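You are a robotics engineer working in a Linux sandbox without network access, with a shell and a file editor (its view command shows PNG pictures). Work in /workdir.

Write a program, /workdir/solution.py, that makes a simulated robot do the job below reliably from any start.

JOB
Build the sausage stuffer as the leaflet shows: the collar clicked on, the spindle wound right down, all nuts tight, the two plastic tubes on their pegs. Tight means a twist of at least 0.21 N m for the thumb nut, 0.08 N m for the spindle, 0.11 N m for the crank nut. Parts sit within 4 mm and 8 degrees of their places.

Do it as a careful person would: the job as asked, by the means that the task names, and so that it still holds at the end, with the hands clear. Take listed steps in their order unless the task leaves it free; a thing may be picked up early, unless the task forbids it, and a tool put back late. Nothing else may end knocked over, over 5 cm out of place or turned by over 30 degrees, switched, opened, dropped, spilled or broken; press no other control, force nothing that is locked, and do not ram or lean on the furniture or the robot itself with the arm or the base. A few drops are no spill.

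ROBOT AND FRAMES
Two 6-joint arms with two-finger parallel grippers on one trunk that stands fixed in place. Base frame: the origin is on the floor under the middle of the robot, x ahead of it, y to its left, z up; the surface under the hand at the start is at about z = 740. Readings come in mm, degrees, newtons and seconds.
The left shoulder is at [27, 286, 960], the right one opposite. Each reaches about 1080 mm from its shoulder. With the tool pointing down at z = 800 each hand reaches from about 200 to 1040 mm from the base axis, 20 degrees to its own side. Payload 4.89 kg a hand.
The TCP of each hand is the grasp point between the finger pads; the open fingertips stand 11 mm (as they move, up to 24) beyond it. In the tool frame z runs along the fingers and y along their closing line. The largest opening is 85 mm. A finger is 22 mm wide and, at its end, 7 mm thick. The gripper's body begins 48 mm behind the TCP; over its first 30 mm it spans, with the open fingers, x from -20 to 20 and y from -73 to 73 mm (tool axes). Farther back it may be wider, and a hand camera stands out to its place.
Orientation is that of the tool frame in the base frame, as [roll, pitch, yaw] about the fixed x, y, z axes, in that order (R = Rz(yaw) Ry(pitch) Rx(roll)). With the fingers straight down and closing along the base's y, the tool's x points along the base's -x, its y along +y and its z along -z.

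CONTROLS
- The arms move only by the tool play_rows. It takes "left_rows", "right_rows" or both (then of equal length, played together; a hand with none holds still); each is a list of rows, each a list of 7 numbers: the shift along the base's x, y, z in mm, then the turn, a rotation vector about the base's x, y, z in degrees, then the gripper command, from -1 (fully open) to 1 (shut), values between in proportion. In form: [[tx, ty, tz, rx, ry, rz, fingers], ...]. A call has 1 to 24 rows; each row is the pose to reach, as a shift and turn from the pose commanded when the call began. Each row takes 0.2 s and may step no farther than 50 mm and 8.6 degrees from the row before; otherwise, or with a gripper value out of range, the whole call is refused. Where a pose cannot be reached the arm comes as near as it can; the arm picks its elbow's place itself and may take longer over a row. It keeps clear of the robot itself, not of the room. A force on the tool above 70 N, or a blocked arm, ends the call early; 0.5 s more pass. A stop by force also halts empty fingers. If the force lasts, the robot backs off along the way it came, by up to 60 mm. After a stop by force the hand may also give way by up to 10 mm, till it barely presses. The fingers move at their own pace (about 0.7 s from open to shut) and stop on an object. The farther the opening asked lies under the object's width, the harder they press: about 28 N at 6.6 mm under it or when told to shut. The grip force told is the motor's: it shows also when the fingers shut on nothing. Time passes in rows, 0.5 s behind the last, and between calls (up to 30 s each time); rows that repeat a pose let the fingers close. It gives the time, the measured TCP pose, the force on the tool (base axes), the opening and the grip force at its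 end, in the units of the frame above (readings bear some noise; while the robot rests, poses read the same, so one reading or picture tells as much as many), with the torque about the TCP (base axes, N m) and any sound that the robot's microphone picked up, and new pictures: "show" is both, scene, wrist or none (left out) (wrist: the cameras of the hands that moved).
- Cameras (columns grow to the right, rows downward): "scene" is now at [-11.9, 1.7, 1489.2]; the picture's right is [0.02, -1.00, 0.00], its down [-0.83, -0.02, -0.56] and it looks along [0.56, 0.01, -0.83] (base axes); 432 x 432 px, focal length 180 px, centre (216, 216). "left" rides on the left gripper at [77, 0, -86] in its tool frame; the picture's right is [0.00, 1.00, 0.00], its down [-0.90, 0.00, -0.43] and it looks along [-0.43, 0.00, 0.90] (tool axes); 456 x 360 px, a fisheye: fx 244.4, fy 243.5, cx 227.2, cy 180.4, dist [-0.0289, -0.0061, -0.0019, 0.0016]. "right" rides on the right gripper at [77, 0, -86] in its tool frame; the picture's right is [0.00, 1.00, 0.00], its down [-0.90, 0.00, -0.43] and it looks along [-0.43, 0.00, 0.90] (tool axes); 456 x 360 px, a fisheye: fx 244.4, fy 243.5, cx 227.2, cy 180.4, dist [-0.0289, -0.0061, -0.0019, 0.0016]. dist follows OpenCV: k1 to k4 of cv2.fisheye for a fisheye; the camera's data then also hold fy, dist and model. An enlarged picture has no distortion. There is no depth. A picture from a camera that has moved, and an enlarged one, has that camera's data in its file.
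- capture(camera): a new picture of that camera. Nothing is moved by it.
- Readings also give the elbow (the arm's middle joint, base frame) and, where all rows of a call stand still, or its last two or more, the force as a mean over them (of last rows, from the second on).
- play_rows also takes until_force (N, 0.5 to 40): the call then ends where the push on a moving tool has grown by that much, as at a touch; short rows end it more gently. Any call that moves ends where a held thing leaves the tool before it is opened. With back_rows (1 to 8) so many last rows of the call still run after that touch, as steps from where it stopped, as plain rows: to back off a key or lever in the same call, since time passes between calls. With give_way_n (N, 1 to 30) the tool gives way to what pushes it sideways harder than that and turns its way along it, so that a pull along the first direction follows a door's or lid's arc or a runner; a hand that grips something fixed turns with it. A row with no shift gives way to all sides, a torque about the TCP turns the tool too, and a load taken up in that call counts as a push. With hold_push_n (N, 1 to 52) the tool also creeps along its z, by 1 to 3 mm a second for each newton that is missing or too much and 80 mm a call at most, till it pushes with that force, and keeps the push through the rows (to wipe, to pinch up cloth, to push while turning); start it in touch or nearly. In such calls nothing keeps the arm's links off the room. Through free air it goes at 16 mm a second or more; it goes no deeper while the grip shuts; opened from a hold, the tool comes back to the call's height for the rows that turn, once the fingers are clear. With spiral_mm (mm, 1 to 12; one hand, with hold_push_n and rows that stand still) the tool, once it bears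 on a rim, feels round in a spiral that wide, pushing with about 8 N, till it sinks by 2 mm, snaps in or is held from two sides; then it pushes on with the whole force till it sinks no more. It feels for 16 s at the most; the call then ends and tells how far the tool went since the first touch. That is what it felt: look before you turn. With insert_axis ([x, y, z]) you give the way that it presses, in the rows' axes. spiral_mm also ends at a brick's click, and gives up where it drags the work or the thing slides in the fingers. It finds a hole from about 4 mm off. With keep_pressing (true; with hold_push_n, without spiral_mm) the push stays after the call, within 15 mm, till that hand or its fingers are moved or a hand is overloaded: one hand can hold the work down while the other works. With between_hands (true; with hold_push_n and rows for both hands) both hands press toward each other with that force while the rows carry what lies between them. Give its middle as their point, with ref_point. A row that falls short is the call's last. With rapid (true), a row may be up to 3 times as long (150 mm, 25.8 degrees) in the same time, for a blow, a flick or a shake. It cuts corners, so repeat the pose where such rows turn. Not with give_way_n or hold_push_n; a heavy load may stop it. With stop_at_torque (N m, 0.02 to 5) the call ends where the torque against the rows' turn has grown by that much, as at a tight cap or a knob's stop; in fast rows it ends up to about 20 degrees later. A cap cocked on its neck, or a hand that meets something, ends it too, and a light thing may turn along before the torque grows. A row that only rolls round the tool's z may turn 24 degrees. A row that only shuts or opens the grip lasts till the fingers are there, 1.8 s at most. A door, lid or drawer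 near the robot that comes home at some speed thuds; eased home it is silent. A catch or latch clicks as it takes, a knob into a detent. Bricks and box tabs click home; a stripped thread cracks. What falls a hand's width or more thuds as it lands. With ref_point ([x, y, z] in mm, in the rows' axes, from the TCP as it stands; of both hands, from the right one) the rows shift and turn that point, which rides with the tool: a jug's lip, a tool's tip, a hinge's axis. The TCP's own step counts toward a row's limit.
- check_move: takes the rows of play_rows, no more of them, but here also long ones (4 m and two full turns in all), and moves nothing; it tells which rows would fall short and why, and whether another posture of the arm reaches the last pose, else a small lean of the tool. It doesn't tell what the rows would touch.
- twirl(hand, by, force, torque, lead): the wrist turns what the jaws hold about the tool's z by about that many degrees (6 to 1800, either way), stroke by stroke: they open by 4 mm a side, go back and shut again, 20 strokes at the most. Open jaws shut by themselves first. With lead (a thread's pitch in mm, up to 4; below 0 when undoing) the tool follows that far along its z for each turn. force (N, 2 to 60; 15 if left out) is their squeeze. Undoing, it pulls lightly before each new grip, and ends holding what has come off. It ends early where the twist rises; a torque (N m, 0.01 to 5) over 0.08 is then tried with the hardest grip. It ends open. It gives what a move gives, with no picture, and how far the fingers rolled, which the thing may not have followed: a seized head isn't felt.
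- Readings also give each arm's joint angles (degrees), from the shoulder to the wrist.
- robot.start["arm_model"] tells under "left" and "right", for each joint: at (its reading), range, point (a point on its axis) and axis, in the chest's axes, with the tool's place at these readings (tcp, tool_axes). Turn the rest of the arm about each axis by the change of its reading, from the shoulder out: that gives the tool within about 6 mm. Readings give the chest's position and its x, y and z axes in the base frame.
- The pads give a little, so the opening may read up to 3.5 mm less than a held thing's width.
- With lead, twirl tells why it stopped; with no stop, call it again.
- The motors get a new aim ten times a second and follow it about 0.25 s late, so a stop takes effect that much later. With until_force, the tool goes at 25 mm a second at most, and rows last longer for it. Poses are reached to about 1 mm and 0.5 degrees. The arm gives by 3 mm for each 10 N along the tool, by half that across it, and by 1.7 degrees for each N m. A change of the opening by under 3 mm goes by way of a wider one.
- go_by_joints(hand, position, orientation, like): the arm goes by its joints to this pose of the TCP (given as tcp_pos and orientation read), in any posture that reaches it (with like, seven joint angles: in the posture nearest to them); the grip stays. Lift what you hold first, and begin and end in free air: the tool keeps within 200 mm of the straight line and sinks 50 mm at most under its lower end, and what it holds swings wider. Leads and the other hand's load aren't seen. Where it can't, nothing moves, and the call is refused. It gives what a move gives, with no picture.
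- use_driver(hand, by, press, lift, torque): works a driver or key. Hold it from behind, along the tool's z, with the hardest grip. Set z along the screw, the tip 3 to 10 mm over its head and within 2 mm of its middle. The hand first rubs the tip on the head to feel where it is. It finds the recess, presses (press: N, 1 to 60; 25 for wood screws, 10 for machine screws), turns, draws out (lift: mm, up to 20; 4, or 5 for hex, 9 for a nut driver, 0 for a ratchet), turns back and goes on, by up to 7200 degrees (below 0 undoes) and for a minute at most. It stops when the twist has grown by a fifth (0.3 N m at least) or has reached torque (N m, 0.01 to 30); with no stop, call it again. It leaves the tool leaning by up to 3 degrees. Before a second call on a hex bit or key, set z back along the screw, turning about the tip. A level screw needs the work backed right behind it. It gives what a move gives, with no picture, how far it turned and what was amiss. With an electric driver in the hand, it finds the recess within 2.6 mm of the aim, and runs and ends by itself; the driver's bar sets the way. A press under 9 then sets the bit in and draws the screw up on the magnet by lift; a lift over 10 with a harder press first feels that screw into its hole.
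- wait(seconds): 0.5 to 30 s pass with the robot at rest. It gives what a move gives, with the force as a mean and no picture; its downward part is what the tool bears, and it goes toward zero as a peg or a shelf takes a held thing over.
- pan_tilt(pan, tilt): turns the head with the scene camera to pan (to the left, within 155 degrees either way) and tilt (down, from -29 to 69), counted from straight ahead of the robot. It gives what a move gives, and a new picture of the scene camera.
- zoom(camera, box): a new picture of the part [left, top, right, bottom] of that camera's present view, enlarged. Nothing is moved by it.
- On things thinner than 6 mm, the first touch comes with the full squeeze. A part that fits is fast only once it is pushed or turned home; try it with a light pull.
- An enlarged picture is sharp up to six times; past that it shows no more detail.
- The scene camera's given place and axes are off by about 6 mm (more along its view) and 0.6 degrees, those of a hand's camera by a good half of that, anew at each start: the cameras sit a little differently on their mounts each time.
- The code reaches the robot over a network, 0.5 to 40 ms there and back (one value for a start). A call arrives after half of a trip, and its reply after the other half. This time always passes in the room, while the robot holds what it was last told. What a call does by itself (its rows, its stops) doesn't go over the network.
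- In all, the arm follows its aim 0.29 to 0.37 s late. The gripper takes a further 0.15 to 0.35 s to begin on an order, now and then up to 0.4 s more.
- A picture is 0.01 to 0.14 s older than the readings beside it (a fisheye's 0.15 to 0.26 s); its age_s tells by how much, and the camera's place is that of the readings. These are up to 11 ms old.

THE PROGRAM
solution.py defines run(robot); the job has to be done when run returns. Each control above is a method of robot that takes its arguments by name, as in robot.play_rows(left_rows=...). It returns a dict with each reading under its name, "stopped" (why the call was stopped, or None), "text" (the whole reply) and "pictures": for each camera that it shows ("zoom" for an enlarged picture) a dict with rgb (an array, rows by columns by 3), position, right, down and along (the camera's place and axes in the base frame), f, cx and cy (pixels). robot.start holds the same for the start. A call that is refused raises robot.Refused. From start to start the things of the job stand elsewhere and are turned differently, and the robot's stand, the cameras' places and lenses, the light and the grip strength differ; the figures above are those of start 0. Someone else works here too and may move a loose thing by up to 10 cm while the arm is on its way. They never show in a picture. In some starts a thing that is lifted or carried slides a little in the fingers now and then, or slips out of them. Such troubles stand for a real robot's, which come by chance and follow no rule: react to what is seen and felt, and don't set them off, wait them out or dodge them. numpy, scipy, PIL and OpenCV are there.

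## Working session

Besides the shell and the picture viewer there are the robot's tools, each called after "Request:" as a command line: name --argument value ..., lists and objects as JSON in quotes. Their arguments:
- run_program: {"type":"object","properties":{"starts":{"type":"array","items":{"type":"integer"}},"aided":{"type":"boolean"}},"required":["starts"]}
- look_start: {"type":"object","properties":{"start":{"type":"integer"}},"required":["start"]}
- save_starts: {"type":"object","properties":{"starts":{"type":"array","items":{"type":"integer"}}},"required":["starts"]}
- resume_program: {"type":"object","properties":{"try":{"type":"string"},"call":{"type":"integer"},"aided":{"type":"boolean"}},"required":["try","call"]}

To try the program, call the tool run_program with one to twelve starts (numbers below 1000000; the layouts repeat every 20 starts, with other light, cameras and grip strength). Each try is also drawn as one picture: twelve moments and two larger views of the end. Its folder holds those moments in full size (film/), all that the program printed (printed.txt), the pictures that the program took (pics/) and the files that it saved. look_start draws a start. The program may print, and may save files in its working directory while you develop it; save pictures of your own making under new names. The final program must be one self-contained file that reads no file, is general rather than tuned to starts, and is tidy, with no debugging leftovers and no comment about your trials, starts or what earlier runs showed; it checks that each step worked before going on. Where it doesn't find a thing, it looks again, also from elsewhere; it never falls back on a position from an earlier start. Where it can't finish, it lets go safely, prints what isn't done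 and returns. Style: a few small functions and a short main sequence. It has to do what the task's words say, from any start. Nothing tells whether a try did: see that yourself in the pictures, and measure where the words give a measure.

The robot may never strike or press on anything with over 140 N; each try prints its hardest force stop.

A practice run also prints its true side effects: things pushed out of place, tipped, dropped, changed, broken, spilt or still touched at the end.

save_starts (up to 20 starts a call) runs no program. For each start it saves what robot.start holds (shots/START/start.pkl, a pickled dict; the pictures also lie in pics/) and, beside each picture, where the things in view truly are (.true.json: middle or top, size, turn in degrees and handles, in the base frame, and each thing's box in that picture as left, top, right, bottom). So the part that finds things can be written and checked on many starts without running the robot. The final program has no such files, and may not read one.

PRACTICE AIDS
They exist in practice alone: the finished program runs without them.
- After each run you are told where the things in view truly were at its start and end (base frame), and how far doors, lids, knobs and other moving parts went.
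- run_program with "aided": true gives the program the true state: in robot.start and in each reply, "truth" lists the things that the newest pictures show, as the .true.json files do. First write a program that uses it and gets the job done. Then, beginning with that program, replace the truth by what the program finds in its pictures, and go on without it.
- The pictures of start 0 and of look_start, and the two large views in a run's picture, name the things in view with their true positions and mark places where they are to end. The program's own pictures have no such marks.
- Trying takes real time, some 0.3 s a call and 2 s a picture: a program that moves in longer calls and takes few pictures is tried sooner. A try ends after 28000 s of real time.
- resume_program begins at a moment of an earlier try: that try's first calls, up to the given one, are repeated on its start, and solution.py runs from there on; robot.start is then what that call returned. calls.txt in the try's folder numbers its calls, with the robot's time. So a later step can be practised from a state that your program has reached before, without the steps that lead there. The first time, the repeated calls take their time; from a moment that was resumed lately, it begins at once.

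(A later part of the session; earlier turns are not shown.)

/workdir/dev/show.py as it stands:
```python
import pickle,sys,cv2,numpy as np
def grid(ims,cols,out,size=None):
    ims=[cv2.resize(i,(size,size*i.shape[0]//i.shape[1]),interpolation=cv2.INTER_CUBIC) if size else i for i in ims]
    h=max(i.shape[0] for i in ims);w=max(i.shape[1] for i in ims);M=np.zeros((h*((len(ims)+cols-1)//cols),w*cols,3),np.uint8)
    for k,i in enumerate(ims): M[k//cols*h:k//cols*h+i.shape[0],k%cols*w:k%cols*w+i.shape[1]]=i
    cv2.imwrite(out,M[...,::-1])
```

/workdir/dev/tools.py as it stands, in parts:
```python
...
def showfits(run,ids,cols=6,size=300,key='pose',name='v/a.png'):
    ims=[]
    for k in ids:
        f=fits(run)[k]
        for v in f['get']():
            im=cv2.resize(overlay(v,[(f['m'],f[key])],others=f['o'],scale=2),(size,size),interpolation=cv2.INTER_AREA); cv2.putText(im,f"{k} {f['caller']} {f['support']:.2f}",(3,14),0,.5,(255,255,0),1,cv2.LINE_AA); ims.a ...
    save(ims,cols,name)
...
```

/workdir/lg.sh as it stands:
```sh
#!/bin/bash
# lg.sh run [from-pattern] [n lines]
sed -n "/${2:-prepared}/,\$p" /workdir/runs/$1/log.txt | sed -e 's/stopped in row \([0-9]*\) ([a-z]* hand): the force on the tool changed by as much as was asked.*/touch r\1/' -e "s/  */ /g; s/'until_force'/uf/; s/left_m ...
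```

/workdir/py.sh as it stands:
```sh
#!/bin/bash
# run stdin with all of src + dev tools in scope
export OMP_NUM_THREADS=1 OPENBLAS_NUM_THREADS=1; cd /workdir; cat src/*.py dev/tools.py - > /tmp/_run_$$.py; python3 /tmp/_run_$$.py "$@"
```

```bash
cd /workdir && grep -E "fit#" runs/025_start208/log.txt | head -30 | cut -c1-150; grep -nE "fit#28[0-9]|done|=====" runs/025_start200/log.txt | tail -22 | cut -c1-170; cat dev/tools.py | head -80; ./py.sh <<'EOF'
showfits('025_start208',[23,25,27,29],3,420)
EOF
```

```text
  23   29.0 fit#0 calibrate LEAFLET sup 0.88 moved [ 1.8 -5.6 -0.  -0.   0.  -0.1] at [707.9  -9.  741. ] tilt 0.0
  32   43.0 fit#1 survey LEFT_BOARD sup 0.42 moved [ 0.7  0.4  0.  -0.  -0.  -0.4] at [482.5 310.1 739.5] tilt 0.0
  32   43.0 fit#2 find BODY sup 0.52 moved [-0.4 -0.4 -0.9  0.4  0.2  2.2] at [347.8  22.5 739.6] tilt 1.6
  32   43.0 fit#3 find PISTON sup 0.57 moved [ 0.5 -0.4 -2.6  0.3 -0.8 -7.2] at [596.6 382.4 749.1] tilt 0.5
  32   43.0 fit#4 find SEAL sup 0.70 moved [ 0.5  0.6 -0.9  1.7 -0.8 -1.2] at [354.7 366.7 752.5] tilt 9.6
  32   43.0 fit#5 find PLATE sup 0.70 moved [ 0.   0.2  0.3 -0.1 -1.3  0.3] at [492.4 384.2 756.6] tilt 0.9
  32   43.0 fit#6 find STEEL_TUBE sup 0.33 moved [ 0.1  1.5 -2.2 -0.2  4.4  2.6] at [434.  205.7 766.8] tilt 85.0
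  32   43.0 fit#7 find FORK sup 0.52 moved [-0.1 -3.3 -0.8 -5.7 -0.5 -0.1] at [504.6 224.3 750.8] tilt 4.8
  32   43.0 fit#8 find COLLAR sup 0.52 moved [-0.2  0.5  0.1  1.3  1.1 -1. ] at [472.4 284.9 748.7] tilt 5.9
  49   80.8 fit#9 calibrate LEAFLET sup 0.88 moved [-0.1 -9.2  0.   0.  -0.  -0.1] at [708.1 -18.2 741.1] tilt 0.0
  58   94.8 fit#10 survey RIGHT_BOARD sup 0.49 moved [-0.4  0.   0.  -0.  -0.  -0.1] at [ 483.2 -254.5  739.6] tilt 0.0
  58   94.8 fit#11 find BRIDGE sup 0.71 moved [-0.9  0.2 -0.7  1.3  3.6  0.1] at [ 537.3 -187.3  756.5] tilt 1.7
  58   94.8 fit#12 find CRANK sup 0.63 moved [ 0.4  0.4  0.   0.4 -0.5  0.5] at [ 298.  -396.   743.9] tilt 12.0
  58   94.8 fit#13 find SPACER sup 0.69 moved [-0.2 -1.1  0.3 -0.3  0.2  0.9] at [ 609.  -151.2  747.5] tilt 0.2
  58   94.8 fit#14 find SPACER sup 0.64 moved [ 1.1 -1.   2.  -0.8 -0.6 -8.4] at [ 608.7 -206.5  747.4] tilt 0.5
  58   94.8 fit#15 find BLACK_TUBE sup 0.68 moved [-0.3 -1.1  0.7 -0.3  0.2 -6. ] at [ 651.5 -476.3  740.2] tilt 0.4
  58   94.8 fit#16 find THUMB_NUT sup 0.70 moved [-0.4  0.5 -0.9 -0.4  0.8 -1.8] at [ 302.6 -220.5  740.2] tilt 6.7
  58   94.8 fit#17 find THUMB_NUT sup 0.70 moved [ 0.3 -0.  -0.  -1.2  0.4  4.2] at [ 404.  -138.3  748.5] tilt 9.3
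  58   94.8 fit#18 find CRANK_NUT sup 0.73 moved [-0.1  0.8  1.5  1.1  2.2  1.5] at [ 398.9 -227.1  750.1] tilt 3.7
  58   94.8 fit#19 find WASHER sup 0.85 moved [ 0.3 -0.4  0.3  1.8 -0.4  0.3] at [ 464.2 -150.1  757.4] tilt 1.7
  58   94.8 fit#20 find WASHER sup 0.83 moved [ 0.4 -0.4 -0.2 -2.2  0.3 -0.5] at [ 464.2 -205.   757.1] tilt 2.0
  58   94.8 fit#21 find WHITE_TUBE sup 0.58 moved [-0.9 -0.6  0.6 -0.4 -0.   0.4] at [ 608.6 -290.3  748.7] tilt 0.7
  58   94.8 fit#22 find SPINDLE sup 0.49 moved [ 1.5 -1.8  1.5 -1.2 -1.7  1.8] at [ 559.5 -380.1  748.4] tilt 3.6
  66  137.5 fit#23 measure BARREL sup 0.55 moved [ 0.3 -1.3  0.6 -1.5  0.5  5.9] at [348.   21.2 740.2] tilt 0.1
  69  144.8 fit#24 take BARREL sup 0.61 moved [ 0.3  0.   0.   0.  -0.1  0.1] at [348.4  21.2 740.2] tilt 0.2
  69  144.8 fit#25 take BARREL sup 0.51 moved [ 0.2  0.2  0.   0.2 -0.1  2.5] at [348.2  21.4 740.2] tilt 0.3
  76  158.4 fit#26 check_host BASE sup 0.47 moved [ 0.9  0.8 -0.  -0.   0.   0.2] at [530.3  20.7 739.6] tilt 0.0
  77  158.4 fit#27 check_load BARREL sup 0.57 moved [-0.7 -2.   0.   0.5 -0.  -1.4] at [527.9  19.2 790.8] tilt 0.8
  97  251.2 fit#28 check_host BASE sup 0.47 moved [ 0.5  1.2 -0.  -0.   0.   0.1] at [529.9  21.  739.6] tilt 0.0
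  98  251.2 fit#29 check_load BARREL sup 0.57 moved [-0.2 -0.3 -2.6  0.2 -0.4 -3.5] at [530.   19.  792.3] tilt 0.5
635: 523  985.1 ===== 13 thumb nut
716: 587 1218.3 done thumb nut [-0.1 -0.5  0.8] tilt 2.1 233s cpu 7
717: 587 1218.3 ===== 14 spindle
797: 628 1386.0 done spindle [ 0.5 -0.6  0.6] tilt 0.5 168s cpu 7
798: 628 1386.0 ===== 15 crank
836: 657 1427.4 done crank [-0.2  0.1  3.5] tilt 9.0 41s cpu 3
837: 657 1427.4 ===== 16 crank nut
887: 696 1653.7 done crank nut [-0.6  0.   1.5] tilt 1.4 226s cpu 3
888: 696 1653.7 ===== 17 white tube
997: 763 1757.2 done white tube [-0.9 -0.   0.8] tilt 0.0 104s cpu 10
998: 763 1757.2 ===== 18 black tube
1036: 799 1817.5 fit#280 measure BLACK_TUBE sup 0.65 moved [-0.6 -0.7  1.  -0.1  0.1 -0. ] at [ 363.  -105.5  756.4] tilt 0.1
1037: 799 1817.5 fit#281 measure BLACK_TUBE sup 0.65 moved [-0.6 -0.7 -3.  -0.1  0.1 -0.1] at [ 363.  -105.5  756.4] tilt 0.1
1038: 799 1817.5 fit#282 measure BLACK_TUBE sup 0.65 moved [-0.6 -0.7 -7.  -0.1  0.1  0.8] at [ 363.  -105.5  756.4] tilt 0.1
1039: 799 1817.5 fit#283 measure BLACK_TUBE sup 0.65 moved [-0.6 -0.7  1.  -0.1  0.1 -0. ] at [ 363.  -105.5  756.4] tilt 0.1
1040: 799 1817.5 done black tube [-0.5 -0.7  1. ] tilt 0.1 60s cpu 4
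1044: 805 1825.8 fit#284 measure CRANK sup 0.18 moved [ 0.3  0.3  0.2 -2.1 -2.5 -2.3] at [439.6 -39.  928.2] tilt 3.2
1045: 805 1825.8 fit#285 measure CRANK sup 0.28 moved [-0.6 -0.6 -1.9 -2.8 -0.4 -4.1] at [438.7 -39.9 930.1] tilt 2.8
1046: 805 1825.8 fit#286 measure CRANK sup 0.27 moved [-0.9 -0.8 -6.  -2.9  0.9 -4.2] at [438.4 -40.1 929.9] tilt 3.0
1047: 805 1825.8 fit#287 measure CRANK sup 0.29 moved [ 0.7  1.7 -2.6  4.3  3.3 -1.2] at [440.2 -37.6 928.8] tilt 10.4
1048: 805 1825.8 fit#288 measure CRANK sup 0.28 moved [ 1.6 -2.8 -2.  -1.3  0.3 -3.1] at [435.4 -33.8 929.1] tilt 0.7
1052: 814 1837.0 fit#289 find CRANK sup 0.56 moved [-6.5 -0.3 -0.3 -4.2 -1.9 -0.3] at [ 360.8 -127.9  743.7] tilt 89.8
import pickle,sys,time,glob
sys.path.insert(0,'/workdir/dev')
from show import grid
np.set_printoptions(precision=2,suppress=True,linewidth=170)
def overlay(view,shapes,scale=2,others=(),col=(0,255,0),crop=None):
    im=cv2.resize(view.rgb,None,fx=scale,fy=scale,interpolation=cv2.INTER_CUBIC)
    allp=[]
    for m,p in shapes:
        pts,_=visible_contour(m,p,view,[s for s in [*shapes,*others] if s[1] is not p],most=3000)
        px=(view.project(apply(p,pts))+.5)*scale-.5; allp.append(px)
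        for u,v in px: cv2.circle(im,(int(round(u*8)),int(round(v*8))),6,col,-1,cv2.LINE_AA,3)
    if crop and len(np.vstack(allp)):
        a=np.vstack(allp); c=(a.min(0)+a.max(0))/2; h=int((a.max(0)-a.min(0)).max()/2*crop)+4
        im=cv2.getRectSubPix(im,(2*h,2*h),(float(c[0]),float(c[1])))
    return im
def ortho(view,T,w,h,res=4,step=10):
    """picture of the plane z=0 of frame T; x to the right, y up; grid ticks"""
    xs=np.arange(w[0],w[1],1/res); ys=np.arange(h[1],h[0],-1/res); X,Y=np.meshgrid(xs,ys)
    px=view.project(apply(T,np.stack([X,Y,0*X],-1))).astype(np.float32)
    im=cv2.remap(view.rgb,px,None,cv2.INTER_CUBIC).copy()
    for x in range(int(np.ceil(w[0]/step))*step,int(w[1]),step):
        u=int((x-w[0])*res); cv2.putText(im,str(x),(u-8,10),0,.33,(255,255,255),1,cv2.LINE_AA)
        for y in range(int(np.ceil(h[0]/step))*step,int(h[1]),step):
            v=int((h[1]-y)*res); cv2.drawMarker(im,(u,v),(0,255,255),cv2.MARKER_CROSS,3)
            cv2.putText(im,str(y),(0,v+3),0,.33,(255,255,255),1,cv2.LINE_AA)
    return im
def PP(T): return f"{T[:3,3]} rpy {Rotation.from_matrix(T[:3,:3]).as_euler('xyz',degrees=True)}"
from scipy.spatial import cKDTree
def shapefit(build,prm,groups,reaches=(3,2,1.2,.7,.5,.4),fixed=(),cams=None,focal=False,verbose=True):
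    """groups: list of dict(pose,views,slack,others). cams: {name: correction} refined if given (view.hand, view.given)"""
    prm=dict(prm); keys=[k for k in prm if k not in fixed]; p0=dict(prm)
    for g in groups: g['start']=g['pose']
    names=list(cams) if cams else []; fs={n:0. for n in names}
    n=len(keys)+6*len(groups)+7*len(names)
    for reach in reaches:
      for it in range(2):
        m=build(**prm); ms=[build(**{**prm,k:prm[k]+.1}) for k in keys]
        H=np.zeros((n,n)); b=np.zeros(n); W=[]
        for i,k in enumerate(keys): H[i,i]+=1/2**2; b[i]+=(p0[k]-prm[k])/2**2
        for gi,g in enumerate(groups):
            o=len(keys)+6*gi; S=np.diag(1/np.array(g.get('slack',FREE),float)**2); H[o:o+6,o:o+6]+=S; b[o:o+6]+=S@step_to(g['pose'],g['start'])
            T=g['pose']
            for v in g['views']:
                pts,tan=visible_contour(m,T,v,g.get('others',()),most=3000)
                if len(pts)<8: continue
                pts=apply(T,pts); tan=tan@T[:3,:3].T
                ac,gap,w=v.find_edges(pts,tan,reach); J=np.zeros((len(pts),n)); W.append(w)
                for i,mm in enumerate(ms):
                    q,qt=mm.contour(T,v.eye)
                    _,j=cKDTree(np.hstack([q,5*qt])).query(np.hstack([pts,5*tan])); d=q[j]-pts
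                    mt=unit(qt[j]+tan); d=d-mt*(d*mt).sum(1,keepdims=True)
                    J[:,i]=np.clip((d*ac).sum(1)/.1,-2,2)*(norm(d,axis=1)<.4)
                J[:,o:o+6]=lever(pts,ac,T[:3,3])
                if cams:
                    c=len(keys)+6*len(groups)+7*names.index(v.hand)
                    J[:,c:c+6]=-lever(apply(inv(v.given),pts),ac@v.given[:3,:3],cams[v.hand][:3,3])
                    if focal: J[:,c+6]=.01*(apply(inv(v.pose),pts)[:,:2]*(ac@v.pose[:3,:3])[:,:2]).sum(1)
                H+=J.T*w@J/reach**2; b+=J.T@(w*gap)/reach**2
        st=np.linalg.solve(H+1e-2*np.eye(n),b)
        for i,k in enumerate(keys): prm[k]+=st[i]
        for gi,g in enumerate(groups): g['pose']=nudged(g['pose'],st[len(keys)+6*gi:][:6])
        for ci,nm in enumerate(names):
            s=st[len(keys)+6*len(groups)+7*ci:][:7]; cams[nm]=nudged(cams[nm],s[:6]); fs[nm]+=s[6]
            for g in groups:
                for v in g['views']:
                    if v.hand==nm: v.pose=v.given@cams[nm]; v.f*=1+.01*s[6]
    if verbose:
        sd=np.sqrt(np.diag(np.linalg.inv(H+1e-2*np.eye(n))))
        print(' '.join(f'{k}={prm[k]:.2f}'+('?' if sd[i]>.15 else '') for i,k in enumerate(keys)),'support %.2f'%np.concatenate(W).mean())
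        for g in groups: print('  ',PP(g['pose']))
        for nm in names: print('  ',nm,step_to(np.eye(4),cams[nm]),'f%%: %.2f'%fs[nm])
    return prm,build(**prm)
def mkview(p,cams=None):
    v=View(p,cams[p['hand']] if cams else np.zeros(7)); v.given=camera_pose(p); v.hand=p['hand']; v.tag=p.get('tag'); return v
def dataset(i):
    f=(glob.glob(f'/workdir/runs/01[45]_start{100+i}/data.pkl')+glob.glob(f'/workdir/runs/013_start{i}/data.pkl'))[0]
    return pickle.load(open(f,'rb'))
def hview(p,error): return View(p,error,[(gripper(round(float(p['opening']))),p['tcp'])])
import functools
@functools.cache
```

View /workdir/v/a.png

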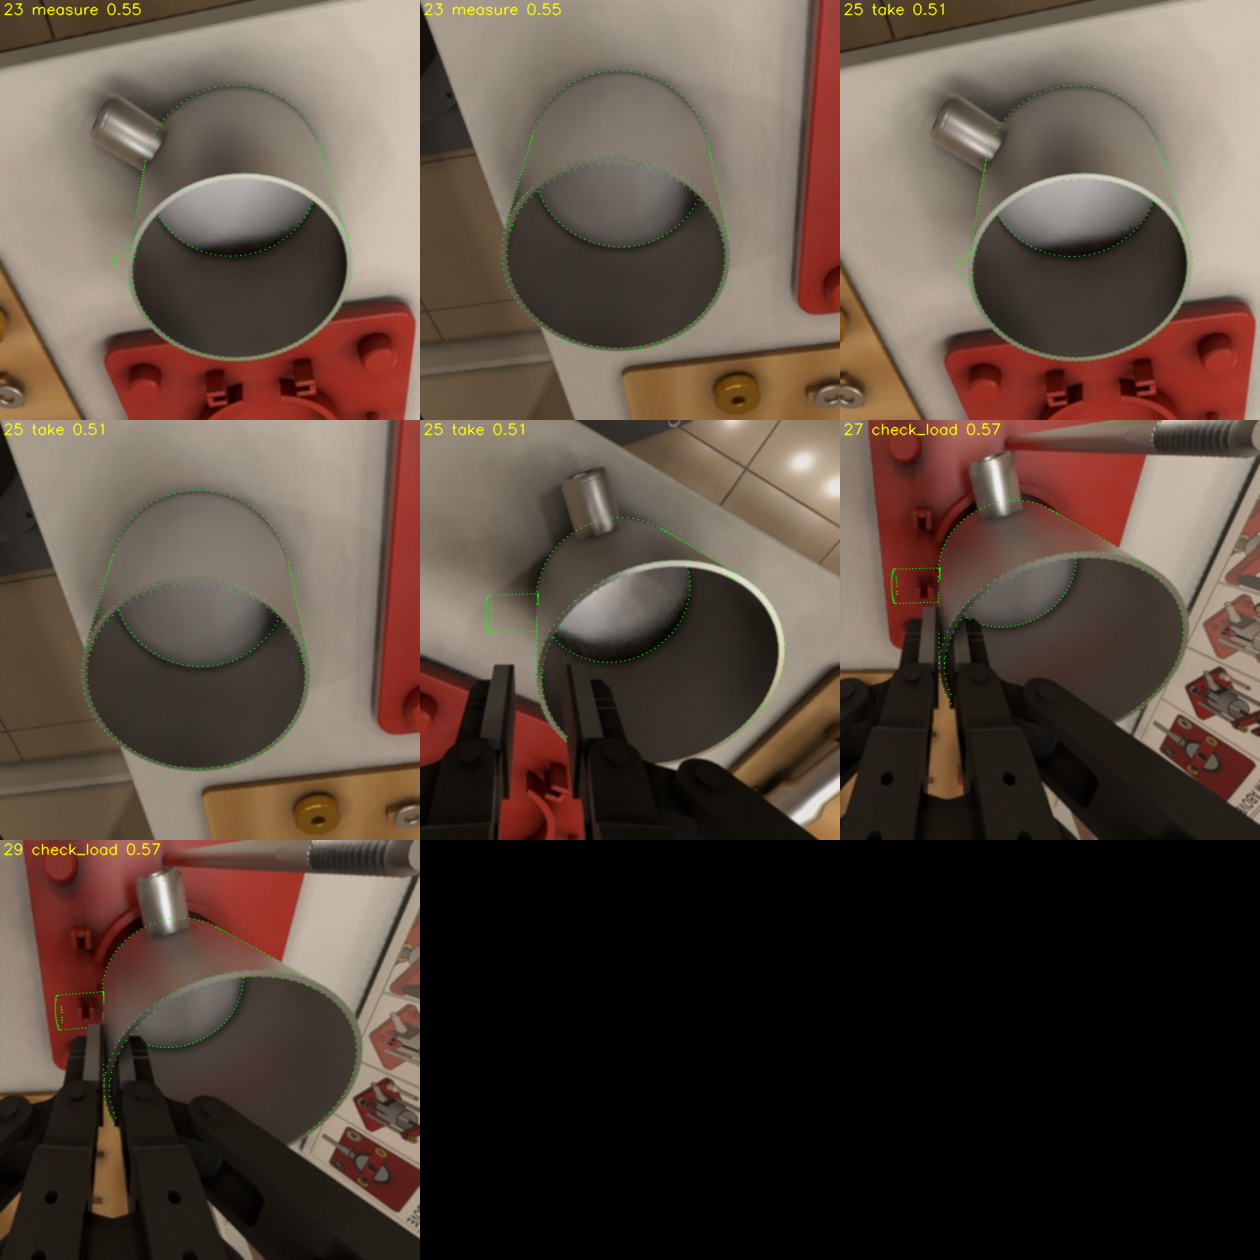

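```bash
cd /workdir && ./py.sh <<'EOF'
showfits('025_start200',[284,288],4,400)
EOF
./lg.sh 025_start200 "===== 15" 40 230 | grep -E "fit|done|place|fed"; for s in 207 211 212 214; do grep -E "fit#.*CRANK " runs/025_start$s/log.txt | tail -6 | cut -c1-150; echo; done
```

```text
 634 1395.8 fit#212 measure CRANK sup 0.57 moved [ 0.5 -0.2 0.7 1.4 -0.4 -0.1] at [ 456.4 -324.7 754.4] tilt 5.8
 634 1395.8 fit#213 measure CRANK sup 0.15 moved [-0.7 1.1 3.4 -5.4 -1.1 -0.9] at [ 454.9 -325.5 777.6] tilt 176.3
 637 1399.1 fit#214 take CRANK sup 0.75 moved [-0.2 0. 0. -0. 0. -0. ] at [ 456.2 -324.7 754.5] tilt 5.8
 637 1399.1 fit#215 take CRANK sup 0.54 moved [-0.2 0.1 0.3 0.1 0. 0.1] at [ 456.2 -324.7 754.7] tilt 5.9
 644 1409.2 fit#216 check_load CRANK sup 0.58 moved [-0.1 0.1 0.7 -0.3 0.1 -0. ] at [439.6 -38.6 956.7] tilt 0.4
 645 1410.5 place [439.3 -39.3 928. ] final lean 1 misfit 0.4 0.4
 648 1415.0 fed to -0.5
 657 1427.4 fit#217 measure CRANK sup 0.38 moved [ 0.1 0. 3.1 2.2 -3.6 0.3] at [439.4 -39.3 931.1] tilt 4.2
 657 1427.4 fit#218 measure CRANK sup 0.37 moved [ 0. 0. -0.9 1.8 -3. 0.5] at [439.3 -39.3 931. ] tilt 3.5
 657 1427.4 fit#219 measure CRANK sup 0.35 moved [ 0.1 -0. -5.1 0.6 -1.9 0.9] at [439.4 -39.4 930.8] tilt 2.0
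 657 1427.4 fit#220 measure CRANK sup 0.38 moved [ 0.1 0. 3.1 2.2 -3.6 0.3] at [439.4 -39.3 931.1] tilt 4.2
 657 1427.4 fit#221 measure CRANK sup 0.62 moved [ 0.2 -0.2 -0.2 -5. -2.3 -0.8] at [439.5 -39.3 931.4] tilt 9.0
 657 1427.4 done crank [-0.2 0.1 3.5] tilt 9.0 41s cpu 3
 988 2149.6 fit#314 measure CRANK sup 0.33 moved [-0.  -1.8  1.7 -0.5 -3.5 -0.5] at [579.2  17.8 937.6] tilt 3.5
 988 2149.6 fit#315 measure CRANK sup 0.56 moved [ 0.1  0.3  2.2  8.  -0.3  0. ] at [579.3  19.9 930.1] tilt 8.0
1096 2480.7 fit#372 measure CRANK sup 0.61 moved [ 0.5  0.1  0.2 -0.2  0.4 -4.4] at [579.7  19.7 928.1] tilt 0.5
1096 2480.7 fit#373 measure CRANK sup 0.35 moved [ 0.3  0.  -1.8 -0.2 -2.9 -2.1] at [579.5  19.7 930.1] tilt 2.9
1096 2480.7 fit#374 measure CRANK sup 0.32 moved [ 0.5 -0.8  2.9 -1.2 -2.7 -2.9] at [579.7  18.8 938.8] tilt 3.0
1096 2480.7 fit#375 measure CRANK sup 0.52 moved [ 0.4  0.3 -2.2 -6.2  1.2 -3.1] at [579.7  20.2 927.9] tilt 1.9

 658 1574.2 fit#219 measure CRANK sup 0.24 moved [ 1.  -0.7 -4.5  5.7 -4.6  2. ] at [ 640.2 -183.8  931.3] tilt 7.3
 658 1574.2 fit#220 measure CRANK sup 0.70 moved [ 0.3 -0.1  2.6  9.3  2.6  0.8] at [ 639.6 -183.2  930.4] tilt 9.7
 962 2226.3 fit#319 measure CRANK sup 0.69 moved [ 1.1 -0.1  0.1 -0.4  0.4 -2.7] at [ 640.4 -183.2  927.9] tilt 0.6
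 962 2226.3 fit#320 measure CRANK sup 0.69 moved [ 1.1 -0.1 -3.9 -0.4  0.4 -2.7] at [ 640.4 -183.2  927.9] tilt 0.6
 962 2226.3 fit#321 measure CRANK sup 0.25 moved [ 1.6  0.9 -3.2  3.3 -6.9  0.9] at [ 640.9 -182.2  932.6] tilt 7.6
 962 2226.3 fit#322 measure CRANK sup 0.61 moved [ 0.7 -0.2 -2.4 -8.9 -1.2 -3. ] at [ 640.3 -183.4  928. ] tilt 1.3

 597 1425.5 fit#212 measure CRANK sup 0.32 moved [ 0.6  0.5 -4.9 -4.2 -5.6 -0.2] at [483.6 -76.2 930.8] tilt 7.0
 597 1425.5 fit#213 measure CRANK sup 0.65 moved [ 0.5 -0.2  3.1 -9.  -4.   0.7] at [483.5 -76.9 930.8] tilt 9.8
 797 1932.0 fit#288 measure CRANK sup 0.56 moved [-0.5 -0.6  1.  -0.3  0.4 -3.4] at [482.5 -77.3 928.7] tilt 0.5
 797 1932.0 fit#289 measure CRANK sup 0.56 moved [-0.5 -0.6 -3.  -0.3  0.4 -3.4] at [482.5 -77.3 928.7] tilt 0.5
 797 1932.0 fit#290 measure CRANK sup 0.55 moved [-0.6 -0.2 -7.4  0.2  0.6 -3.3] at [482.5 -76.9 928.3] tilt 0.6
 797 1932.0 fit#291 measure CRANK sup 0.36 moved [-1.  -0.3 -1.   2.1  0.6 -5.1] at [482.5 -77.2 929.9] tilt 7.8

 628 1449.6 fit#213 measure CRANK sup 0.24 moved [-0.3 -2.2 -2.6 -2.  -5.5  2. ] at [ 566.  -165.   932.4] tilt 5.8
 628 1449.6 fit#214 measure CRANK sup 0.58 moved [-0.5  0.2  2.8  9.6 -0.4  2.2] at [ 565.7 -162.6  929.8] tilt 9.6
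 746 1788.0 fit#274 measure CRANK sup 0.60 moved [-0.1 -0.1 -0.3  0.1  0.3 -3. ] at [ 566.1 -162.9  926.7] tilt 0.3
 746 1788.0 fit#275 measure CRANK sup 0.39 moved [ 0.5 -0.4 -4.5 -1.2 -2.2 -2.1] at [ 566.7 -163.2  926.5] tilt 2.5
 746 1788.0 fit#276 measure CRANK sup 0.29 moved [ 0.2  0.   2.8  1.6 -1.9 -2. ] at [ 566.4 -162.8  937.9] tilt 2.5
 746 1788.0 fit#277 measure CRANK sup 0.34 moved [ 0.4 -0.6 -4.1 -4.7  2.2 -2.1] at [ 566.1 -163.2  925.8] tilt 5.1
```

View /workdir/v/a.png

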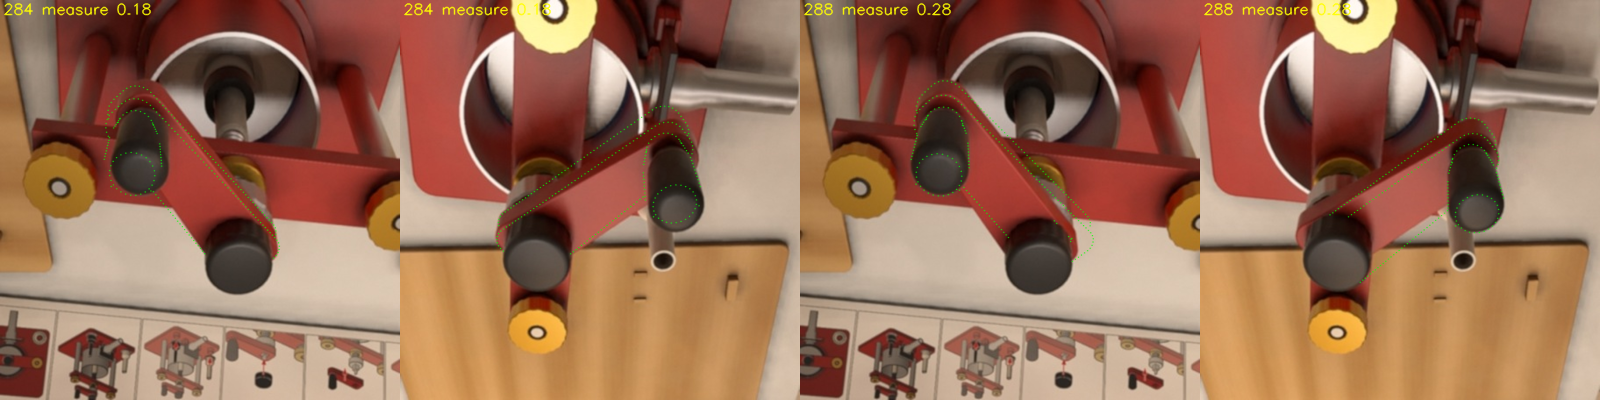

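```bash
cd /workdir && sed -n 80,140p dev/tools.py; grep -H "done crank nut" runs/025*/log.txt | cut -c1-120; ./lg.sh 025_start200 "===== 16" 60 250 | grep -E "twirl|fed|fit.*measure"
```

```text
@functools.cache
def SET(): return pickle.load(open('/workdir/dev/set.pkl','rb'))
def sviews(i,n,kind='survey'): d=SET()[i][n]; return [hview(p,d['error']) for p in d[kind]]
def save(ims,cols,name='v/a.png',size=None):
    size=size or ims[0].shape[1::-1]
    ims=[cv2.resize(i,size,interpolation=cv2.INTER_AREA) for i in ims]
    while len(ims)%cols: ims.append(0*ims[0])
    cv2.imwrite(name,np.vstack([np.hstack(ims[i:i+cols]) for i in range(0,len(ims),cols)])[...,::-1])
def white_of(i,n): return np.percentile(np.vstack([p['rgb'][::4,::4].reshape(-1,3) for p in SET()[i][n]['cal']]),80,axis=0)
def spins(rest,step=15,span=360): return [turn('z',a)@rest for a in range(0,span,step)]
@functools.cache
def fits(run):
    F,vs=pickle.load(open(f'/workdir/runs/{run}/fits.pkl','rb'))
    def mk(d):
        v=View({**d['picture'],'rgb':cv2.imdecode(np.frombuffer(d['picture']['rgb'],np.uint8),1)[...,::-1].copy()},screens=[(gripper(w),q) for w,q in d['screens']]); v.pose=d['pose']; v.eye=v.pose[:3,3]; v.f=d['f']; return v
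    mk=functools.cache(lambda i,mk=mk:mk(vs[i]))
    for f in F: f['get']=lambda f=f:[mk(i) for i in f['views']]; f['m']=globals().get(f['model']); f['o']=[(globals()[n],q) for n,q in f['others'] if n!='?']
    return F
def showfits(run,ids,cols=6,size=300,key='pose',name='v/a.png'):
    ims=[]
    for k in ids:
        f=fits(run)[k]
        for v in f['get']():
            im=cv2.resize(overlay(v,[(f['m'],f[key])],others=f['o'],scale=2),(size,size),interpolation=cv2.INTER_AREA); cv2.putText(im,f"{k} {f['caller']} {f['support']:.2f}",(3,14),0,.5,(255,255,0),1,cv2.LINE_AA); ims.append(im)
    save(ims,cols,name)
FOUND_ORDER={'left':[None,None,0,3,4,5,1,2,6],'right':[None,None,9,15,7,8,18,12,13,16,10,11,17,14]}
class FakeRobot:
    Refused=KeyError
    def __init__(s,st): s.start=st
@functools.cache
def FOUND(): return {**pickle.load(open('/workdir/dev/found0.pkl','rb')),**pickle.load(open('/workdir/dev/found10.pkl','rb'))}
def layout(i):
    d=SET()[i]; b=Bench(FakeRobot(d['start'])); b.unseen.pose=None
    b.base.pose=d['left']['base']; b.table=b.base.pose[2,3]
    for n,s in (('left',1),('right',-1)):
        L=FOUND()[i,n]; dz=shift(z=b.table-d[n]['base'][2,3]); b.leaflet.pose=dz@L[0]; b.boards[s].pose=dz@L[1]
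        for k,p in zip(FOUND_ORDER[n][2:],L[2:]): b.parts[k].pose=dz@p@(shift(z=-4.7) if k in (12,13) else np.eye(4))
    return b
runs/025_start200/log.txt: 696 1653.7 done crank nut [-0.6  0.   1.5] tilt 1.4 226s cpu 3
runs/025_start207/log.txt:1031 2381.5 done crank nut [ 0.7 -0.4  0.8] tilt 2.1 232s cpu 4
runs/025_start211/log.txt: 891 2109.2 done crank nut [ 0.9 -1.1  0.9] tilt 1.5 535s cpu 38
runs/025_start212/log.txt: 722 1807.6 done crank nut [ 0.1 -0.4  1.1] tilt 1.2 382s cpu 30
runs/025_start213/log.txt:1020 2345.0 done crank nut [ 0.2 -0.1  1.3] tilt 1.0 245s cpu 7
runs/025_start214/log.txt: 675 1681.8 done crank nut [-0.2 -0.1  1.4] tilt 0.7 232s cpu 4
runs/025_start218/log.txt: 748 1796.6 done crank nut [-0.   0.2  1. ] tilt 0.8 216s cpu 3
 663 1436.7 fit#222 measure CRANK_NUT sup 0.63 moved [ 0.5 0.6 -0.6 5.8 -3.3 0.6] at [ 345.9 -322.7 748.1] tilt 1.1
 663 1436.7 fit#223 measure CRANK_NUT sup 0.63 moved [ 0.1 0. -1.8 -0.2 0.8 -1.6] at [ 346.1 -322.9 761.4] tilt 178.6
 675 1456.5 fed to 7.5
 683 1532.2 twirl r {'by': 900, 'force': 15, 'lead': 1, 'torque': 0.17} -> [439.4 -39. 973.8] F [0.1 0. 0.5] w 38.2 0.0  fingers rolled: 890.0 strokes: 6
 687 1597.9 twirl r {'by': 900, 'force': 15, 'lead': 1, 'torque': 0.17} -> [439.6 -39.1 970.6] F [-0.4 0.2 0. ] w 38.2 0.0  fingers rolled: 900.0 strokes: 6
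 689 1645.6 twirl r {'by': 900, 'force': 15, 'lead': 1, 'torque': 0.17} -> [439.5 -39. 968.8] F [-0.8 -0.6 -1. ] w 38.2 0.1 STOP the twist at the wrist rose to the torque asked for  fingers rolled: 383.0 strokes: 5
 696 1653.7 fit#228 measure CRANK_NUT sup 0.60 moved [-0.3 0.5 1.5 0.7 0.7 0.5] at [439. -38.8 940.9] tilt 0.9
 696 1653.7 fit#229 measure CRANK_NUT sup 0.60 moved [-0.4 0.5 -2.5 0.4 1.4 0.1] at [438.9 -38.9 941. ] tilt 1.5
 696 1653.7 fit#230 measure CRANK_NUT sup 0.60 moved [-0.4 0.5 -5.5 0.5 1.3 0.6] at [438.9 -38.9 941. ] tilt 1.4
 696 1653.7 fit#231 measure CRANK_NUT sup 0.60 moved [-0.4 0.4 -6.5 0.3 1.5 -0. ] at [438.9 -38.9 940.9] tilt 1.6
 696 1653.7 fit#232 measure CRANK_NUT sup 0.60 moved [-0.3 0.5 1.5 0.7 0.7 0.5] at [439. -38.8 940.9] tilt 0.9
 702 1663.2 fit#233 measure WHITE_TUBE sup 0.51 moved [ 1.6 0.1 1.5 -1.9 5.2 -0.9] at [ 618.9 -340. 757.4] tilt 97.0
```

```bash
cd /workdir && ./lg.sh 025_start209 "===== 1 steel" 100 210 | cut -c1-210 | grep -vE "> (recover|put|hover|check_host|take|approach)"
```

```text
 113 208.8 ===== 1 steel tube
 113 208.8 > locate steel tube
 115 214.7 19r [-134.5 108.1 -49.7 0.1 0.2 95.2] l -> [410.8 133.7 930.3] F [-0.2 -0.4 0.2] w 40.0 0.0 
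 118 219.1 18r [ 23.3 33.1 0.5 0.1 -0.1 -89.8] l -> [434.4 166.5 930.5] F [-0.2 -0.2 0.2] w 40.0 0.1 
 119 219.1 fit#36 measure STEEL_TUBE sup 0.28 moved [-1.3 -0.4 -3.8 -2.8 3.6 -0.8] at [480.1 142.6 763.8] tilt 82.1
 119 219.1 fit#37 measure STEEL_TUBE sup 0.25 moved [-0.8 1.2 2.4 0.2 -4.1 1.3] at [479.3 141.4 763.9] tilt 79.7
 121 224.9 21r [ 0.9 -59.2 57.1 1.8 4.4 117.9] l -> [434.4 108. 989.5] F [-0.6 -1. 0.1] w 40.0 0.0 
 124 228.7 15r [ -2.3 66.1 -1.9 0.1 -0.3 -70.1] l -> [433. 173.4 986.3] F [-1.1 1. 0.4] w 40.0 0.1 
 127 232.4 15r [ 60.8 26.7 1.3 0.1 0.1 -69.9] l -> [494.5 201.5 987.4] F [-1. 0.4 0.4] w 40.0 0.0 
 128 232.4 fit#38 find STEEL_TUBE sup 0.69 moved [-0.2 0.3 -0.3 -0.3 -0.2 0.5] at [480.7 142.3 765.4] tilt 89.4
 128 232.4 SEARCH steel tube [481.4 143. 749.3] 130 -> [438.4 140.5 765.9] tilt 89
 130 241.5 21r [-84.6 -66.4 -61.3 -3.3 -3. 111.7] l -> [409. 133.8 925.9] F [0.4 0.7 0. ] w 40.0 0.1 
 133 245.9 18r [ 24. 35.2 0.2 -0.1 -0.2 -89.8] l -> [432.3 168.6 927.4] F [-0.4 -0.1 -0.2] w 40.0 0.0 
 134 245.9 fit#39 measure STEEL_TUBE sup 0.57 moved [-0.2 0. 0.3 0. 0.3 -0. ] at [480.5 142.3 765.6] tilt 89.1
 136 251.4 17r [ -0.9 -28.4 -108.2 16. 19.3 82.4] l -> [432.4 141.6 819.1] F [ 0.8 -0.2 1. ] w 33.7 0.1 
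 136 251.4 grip cost 0.0 lean 1 open 34 back 35 room 12 left
 137 251.4 fit#40 take STEEL_TUBE sup 0.75 moved [-0.3 0.1 -0. 0. -0.3 -0.3] at [480.2 142.4 765.6] tilt 89.4
 137 251.4 fit#41 take STEEL_TUBE sup 0.47 moved [-0.2 0.1 -0.1 0.3 0.1 0. ] at [480.4 142.4 765.5] tilt 89.0
 138 254.1 9r [ -1.7 -1.3 -34.9 0.2 0. 0.2] l {uf: 4.0} -> [431.2 139. 782.5] F [ 0.4 0.9 -0.5] w 33.7 0.0 
 139 255.8 2r [0. 0. 0. 0. 0. 0.] l -> [431.2 139. 782.6] F [ 0.4 -0.6 1.5] w 20.3 30.5 
 140 257.3 4r [ 0. 0. 30. 0. 0. 0.] l -> [431.4 140.2 812.7] F [-0.2 0.3 -1. ] w 20.3 30.9 
 142 260.0 10r [ -10.2 -148.4 -23.2 -0.1 -1. -6.1] l -> [418.8 -7.9 788.5] F [-0.2 0.5 0.2] w 20.3 30.2 
 144 260.0 fit#42 check_load STEEL_TUBE sup 0.56 moved [-0.4 0.1 -0.1 -0. -1.6 -0. ] at [468.7 -10.7 772.6] tilt 91.8
 145 261.2 2r [15.4 -1.2 2.3 -0.3 1.8 -0.4] l -> [428.2 -10.3 793.4] F [-19.8 -1. 9.8] w 20.1 29.7 
 146 262.1 1r [ 6. 1.2 -2.6 0.2 -0.9 0.3] l -> [431.7 -10.6 794.9] F [-31.3 -4.2 18.2] w 20.1 30.3 
 147 262.9 1r [ 2.7 1.6 -3.6 0. 0. 0. ] l -> [433.3 -10.1 795.2] F [-29.7 -2.8 20.7] w 20.3 32.8 
 148 263.8 1r [ 1. 1.3 -4.1 0. 0. 0. ] l -> [441.3 -9.1 790.8] F [-13.4 -3.6 22.1] w 19.4 29.4 
 149 264.6 1r [-7.1 -0. -0. 0.2 1.2 0.1] l -> [436.6 -7.1 786.7] F [-9.6 -0.9 11.2] w 19.4 29.1 
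 150 265.5 1r [-2.3 -2.2 4.3 0. 0. 0. ] l -> [436.3 -8.1 786.7] F [-0.7 0.9 0.4] w 19.4 28.4 
 150 265.5 place [510.5 -14.2 773.3] final lean 2 misfit 4.8 0.6
 150 265.5 > feed
 151 266.6 5r [ 7.1 -0.5 0. 0. 0. 0. ] l {uf: 4.0} -> [436.6 -8.2 787. ] F [-0.7 -0.2 0. ] w 19.4 29.0 STOP touch r3
 152 271.9 2r [0. 0. 0. 0. 0. 0.] l {push: 9, , 'spiral_mm': 4} -> [443.2 -8.3 793.6] F [-0.9 -0.1 -0.7] w 19.4 28.1 STOP stopped in row 2 (left hand): it sank and bears again, or is held from two sides; the co
 153 273.0 2r [ 1.6 -0.1 0. 0. 0. 0. ] l {uf: 4.0} -> [443.2 -8.4 793.4] F [-0.5 -0.4 0.6] w 19.4 28.7 STOP touch r2
 154 290.3 2r [0. 0. 0. 0. 0. 0.] l {push: 9, , 'spiral_mm': 4} -> [445.8 -5.6 794.3] F [-7.1 -0.2 -0.6] w 19.4 28.3  the left tool went since the first touch: [2.3, 3.0, 0.5]
 155 291.3 3r [12.3 -0.8 0. 0. 0. 0. ] l {uf: 4.0} -> [445.8 -5.6 794.3] F [-1.7 0.1 -0.4] w 19.4 28.4 STOP touch r2
 156 308.5 2r [0. 0. 0. 0. 0. 0.] l {push: 9, , 'spiral_mm': 4} -> [446.7 -4.3 797.3] F [-8.4 -0.9 -0.8] w 19.4 27.8  the left tool went since the first touch: [0.6, 1.1, 2.7]
 157 309.6 3r [11.5 -0.8 0. 0. 0. 0. ] l {uf: 4.0} -> [446.8 -4.5 798.1] F [-1.8 0.3 -0.9] w 19.4 28.6 STOP touch r3
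 158 326.8 2r [0. 0. 0. 0. 0. 0.] l {push: 9, , 'spiral_mm': 4} -> [446.9 -5.1 798.7] F [-6.7 1.3 -0.4] w 19.4 28.8  the left tool went since the first touch: [0.0, -0.7, 0.0]
 159 327.8 3r [11.2 -0.8 0. 0. 0. 0. ] l {uf: 4.0} -> [446.8 -5. 798.3] F [-2.6 0.8 -1.2] w 19.4 28.4 STOP touch r2
 160 345.0 2r [0. 0. 0. 0. 0. 0.] l {push: 9, , 'spiral_mm': 4} -> [447. -5.2 798.5] F [-7. 1.8 0.6] w 19.4 27.8  the left tool went since the first touch: [0.1, -0.4, 0.0]
 161 346.1 2r [-15.8 1.1 0. 0. 0. 0. ] l -> [434.7 -5.1 797.7] F [ 0.1 -0.6 0.1] w 19.4 28.2 
 161 346.1 TROUBLE feed it does not go in
 162 347.1 2r [0. 0. 0. 0. 0. 0.] r -> [ 399.1 -518.5 1090.1] F [-0.2 0.2 0.3] w 85.5 0.1 
 163 348.8 4r [ 0. 0. 30. 0. 0. 0.] l -> [433.3 -5.2 830.1] F [-0.4 -0.1 -0.3] w 19.4 28.6 
 165 350.9 7r [-12.1 -3.1 -39.3 1.9 -4.6 -0.2] l -> [422.2 -8.9 790.5] F [ 0.4 0.3 -0.6] w 19.4 28.4 
 167 350.9 fit#43 check_load STEEL_TUBE sup 0.12 moved [-1.9 0.7 -0.1 0. -2.2 -0.5] at [473.5 -11.4 773. ] tilt 92.1
 167 350.9 fit#44 check_load STEEL_TUBE sup 0.07 moved [ 0.3 0.1 0.1 0. -0.5 -0.1] at [477.7 -12.2 783.6] tilt 100.4
 167 350.9 fit#45 check_load STEEL_TUBE sup 0.14 moved [ 0.1 -0.2 0. -0. 1. -0.1] at [475.5 -12.4 774.8] tilt 88.9
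 167 350.9 fit#46 check_load STEEL_TUBE sup 0.18 moved [-2.7 0.4 -1.2 -0. -0.4 -0.5] at [474.6 -11.7 767.6] tilt 80.3
 167 350.9 fit#47 check_load STEEL_TUBE sup 0.11 moved [ 0.3 -0.1 -0.3 -0. 0.2 0.4] at [477.5 -12.5 779. ] tilt 99.7
 167 350.9 fit#48 check_load STEEL_TUBE sup 0.14 moved [ 0.6 0.4 0.9 0. 1.4 -0.3] at [474.9 -11.7 769. ] tilt 88.5
 167 350.9 fit#49 check_load STEEL_TUBE sup 0.13 moved [ 0.9 -0.6 0.6 -0. -1.1 -0.4] at [470.7 -12.5 760.9] tilt 81.0
 167 350.9 fit#50 check_load STEEL_TUBE sup 0.17 moved [-1.6 0.1 -1.1 -0. -0.4 0.4] at [479.2 -12.4 774.7] tilt 100.3
 167 350.9 fit#51 check_load STEEL_TUBE sup 0.13 moved [ 0.1 -0.2 0.5 0. -1.6 -0.3] at [475.2 -12.4 764.4] tilt 91.5
 167 350.9 fit#52 check_load STEEL_TUBE sup 0.10 moved [-1.4 -0.5 -0.1 0. -2. 1.2] at [473. -12.5 756.5] tilt 81.9
 167 350.9 fit#53 check_load STEEL_TUBE sup 0.09 moved [ 0.9 0.1 0.5 0. -1. -0. ] at [473. -12. 783.4] tilt 100.8
 167 350.9 fit#54 check_load STEEL_TUBE sup 0.13 moved [-1.7 0.2 -0.3 0. 0.1 -0.4] at [473.3 -11.8 775.2] tilt 89.7
 167 350.9 fit#55 check_load STEEL_TUBE sup 0.07 moved [-0.4 0.2 -0.2 -0. -0.4 -0.4] at [468.3 -11.5 766.8] tilt 80.3
 167 350.9 fit#56 check_load STEEL_TUBE sup 0.17 moved [-0.1 0.2 0.2 0. -0.6 -0.1] at [473.9 -11.9 778.6] tilt 100.5
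 167 350.9 fit#57 check_load STEEL_TUBE sup 0.11 moved [-1.4 0.4 -0.3 0. 1.6 -0.2] at [472.9 -11.6 770.2] tilt 88.3
 167 350.9 fit#58 check_load STEEL_TUBE sup 0.11 moved [ 0.1 -0.4 -0. -0. -1.3 -0.7] at [467.6 -12. 761.7] tilt 81.2
 167 350.9 fit#59 check_load STEEL_TUBE sup 0.19 moved [-2.1 0.4 0.2 -0. 0.1 0.3] at [475.7 -11.9 773.6] tilt 99.8
 167 350.9 fit#60 check_load STEEL_TUBE sup 0.09 moved [ 0.1 0.1 0.2 0. -1.1 -0.8] at [471.3 -11.8 764.8] tilt 91.0
 167 350.9 fit#61 check_load STEEL_TUBE sup 0.11 moved [ 0.1 -0. 0.2 -0. 0.3 -0.8] at [467.5 -11.7 756.4] tilt 79.6
 167 350.9 fit#62 check_load STEEL_TUBE sup 0.11 moved [-0.2 0.1 -0.2 -0. 0.9 0.4] at [470.1 -11.8 784.2] tilt 99.0
 167 350.9 fit#63 check_load STEEL_TUBE sup 0.12 moved [ 0.9 -0.3 0.5 -0. 3.3 -0.1] at [466.7 -11.9 774.6] tilt 86.6
 167 350.9 fit#64 check_load STEEL_TUBE sup 0.07 moved [ 1.9 0.1 0. -0. 2.7 -0.1] at [462. -11.2 766.8] tilt 77.2
 167 350.9 fit#65 check_load STEEL_TUBE sup 0.15 moved [-1.8 0.3 -1.2 0. -0.1 -0.3] at [471.7 -11.7 780.1] tilt 100.0
 167 350.9 fit#66 check_load STEEL_TUBE sup 0.10 moved [-0.6 0. 0.4 0. -0.3 -1.3] at [468.1 -11.7 769.7] tilt 90.2
 167 350.9 fit#67 check_load STEEL_TUBE sup 0.10 moved [ 1. -0.5 0.3 -0. -0.4 -0.7] at [462.7 -11.8 761.5] tilt 80.3
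 167 350.9 fit#68 check_load STEEL_TUBE sup 0.10 moved [-1.6 0.2 -0.2 0. 1. -0.1] at [471.3 -11.7 774.1] tilt 98.9
 167 350.9 fit#69 check_load STEEL_TUBE sup 0.10 moved [-0.4 -0. 0.2 0. -0.3 -0.8] at [467.7 -11.7 764.9] tilt 90.2
 167 350.9 fit#70 check_load STEEL_TUBE sup 0.09 moved [-0.4 -0.3 -0.2 -0. -1. -0.5] at [463.9 -11.7 756.9] tilt 80.9
 168 353.7 2r [12. -0.4 0.4 0. 0. 0. ] l -> [433.8 -9.8 790.4] F [-0.9 0.8 0.3] w 19.4 28.0 
 169 354.6 1r [0.4 0.5 0.5 0. 0. 0. ] l -> [435. -8.5 791.3] F [-0.5 0. -0.4] w 19.4 28.7 
 170 355.5 1r [-0.8 -0.8 -0.4 0. 0. 0. ] l -> [434.1 -8.7 790.2] F [ 0.3 -0.4 -1.2] w 19.4 27.9 
 171 356.3 1r [ 0.1 -0.6 0.7 0. 0. 0. ] l -> [433.9 -9.5 791. ] F [ 0.5 -0.4 -0.4] w 19.4 28.3 
 171 356.3 place [510.5 -14.2 773.3] final lean 2 misfit 0.2 0.2
 171 356.3 > feed
 172 358.4 7r [ 9.3 -0.6 0. 0. 0. 0. ] l {uf: 4.0} -> [441.6 -10.4 790.8] F [-2.9 0.7 1.3] w 19.4 28.6 
 173 359.4 3r [14.6 -1. 0. 0. 0. 0. ] l {uf: 4.0} -> [442.6 -10.3 791.6] F [-1. 0.7 1.7] w 19.4 27.9 STOP touch r2
 174 376.6 2r [0. 0. 0. 0. 0. 0.] l {push: 9, , 'spiral_mm': 4} -> [444.6 -6.7 798. ] F [-8.2 2.9 -1.4] w 19.4 28.4  the left tool went since the first touch: [2.1, 3.6, 6.3]
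 175 377.6 3r [11.9 -0.8 0. 0. 0. 0. ] l {uf: 4.0} -> [444.5 -8.4 797.7] F [-2. -0.5 -0.5] w 19.4 28.1 STOP touch r2
 176 394.9 2r [0. 0. 0. 0. 0. 0.] l {push: 9, , 'spiral_mm': 4} -> [444.9 -9.5 797.3] F [-7.8 2.2 -1.6] w 19.4 27.8  the left tool went since the first touch: [0.1, -0.7, -0.9]
 177 395.9 3r [11.4 -0.8 0. 0. 0. 0. ] l {uf: 4.0} -> [444.7 -9.8 797.6] F [-2.2 -0.2 -0.8] w 19.4 28.6 STOP touch r2
 178 413.1 2r [0. 0. 0. 0. 0. 0.] l {push: 9, , 'spiral_mm': 4} -> [444.8 -10.6 797.5] F [-9. 2. 0.] w 19.4 28.5  the left tool went since the first touch: [0.2, -0.5, -0.3]
 179 414.2 2r [-15.5 1.1 0. 0. 0. 0. ] l -> [431.6 -10.2 797.7] F [-0.1 -0.4 -0.5] w 19.4 27.9 
 179 414.2 TROUBLE feed it does not go in
 180 415.2 2r [0. 0. 0. 0. 0. 0.] r -> [ 399. -518.5 1090.1] F [0. 0.2 0.5] w 85.5 0.1 
```

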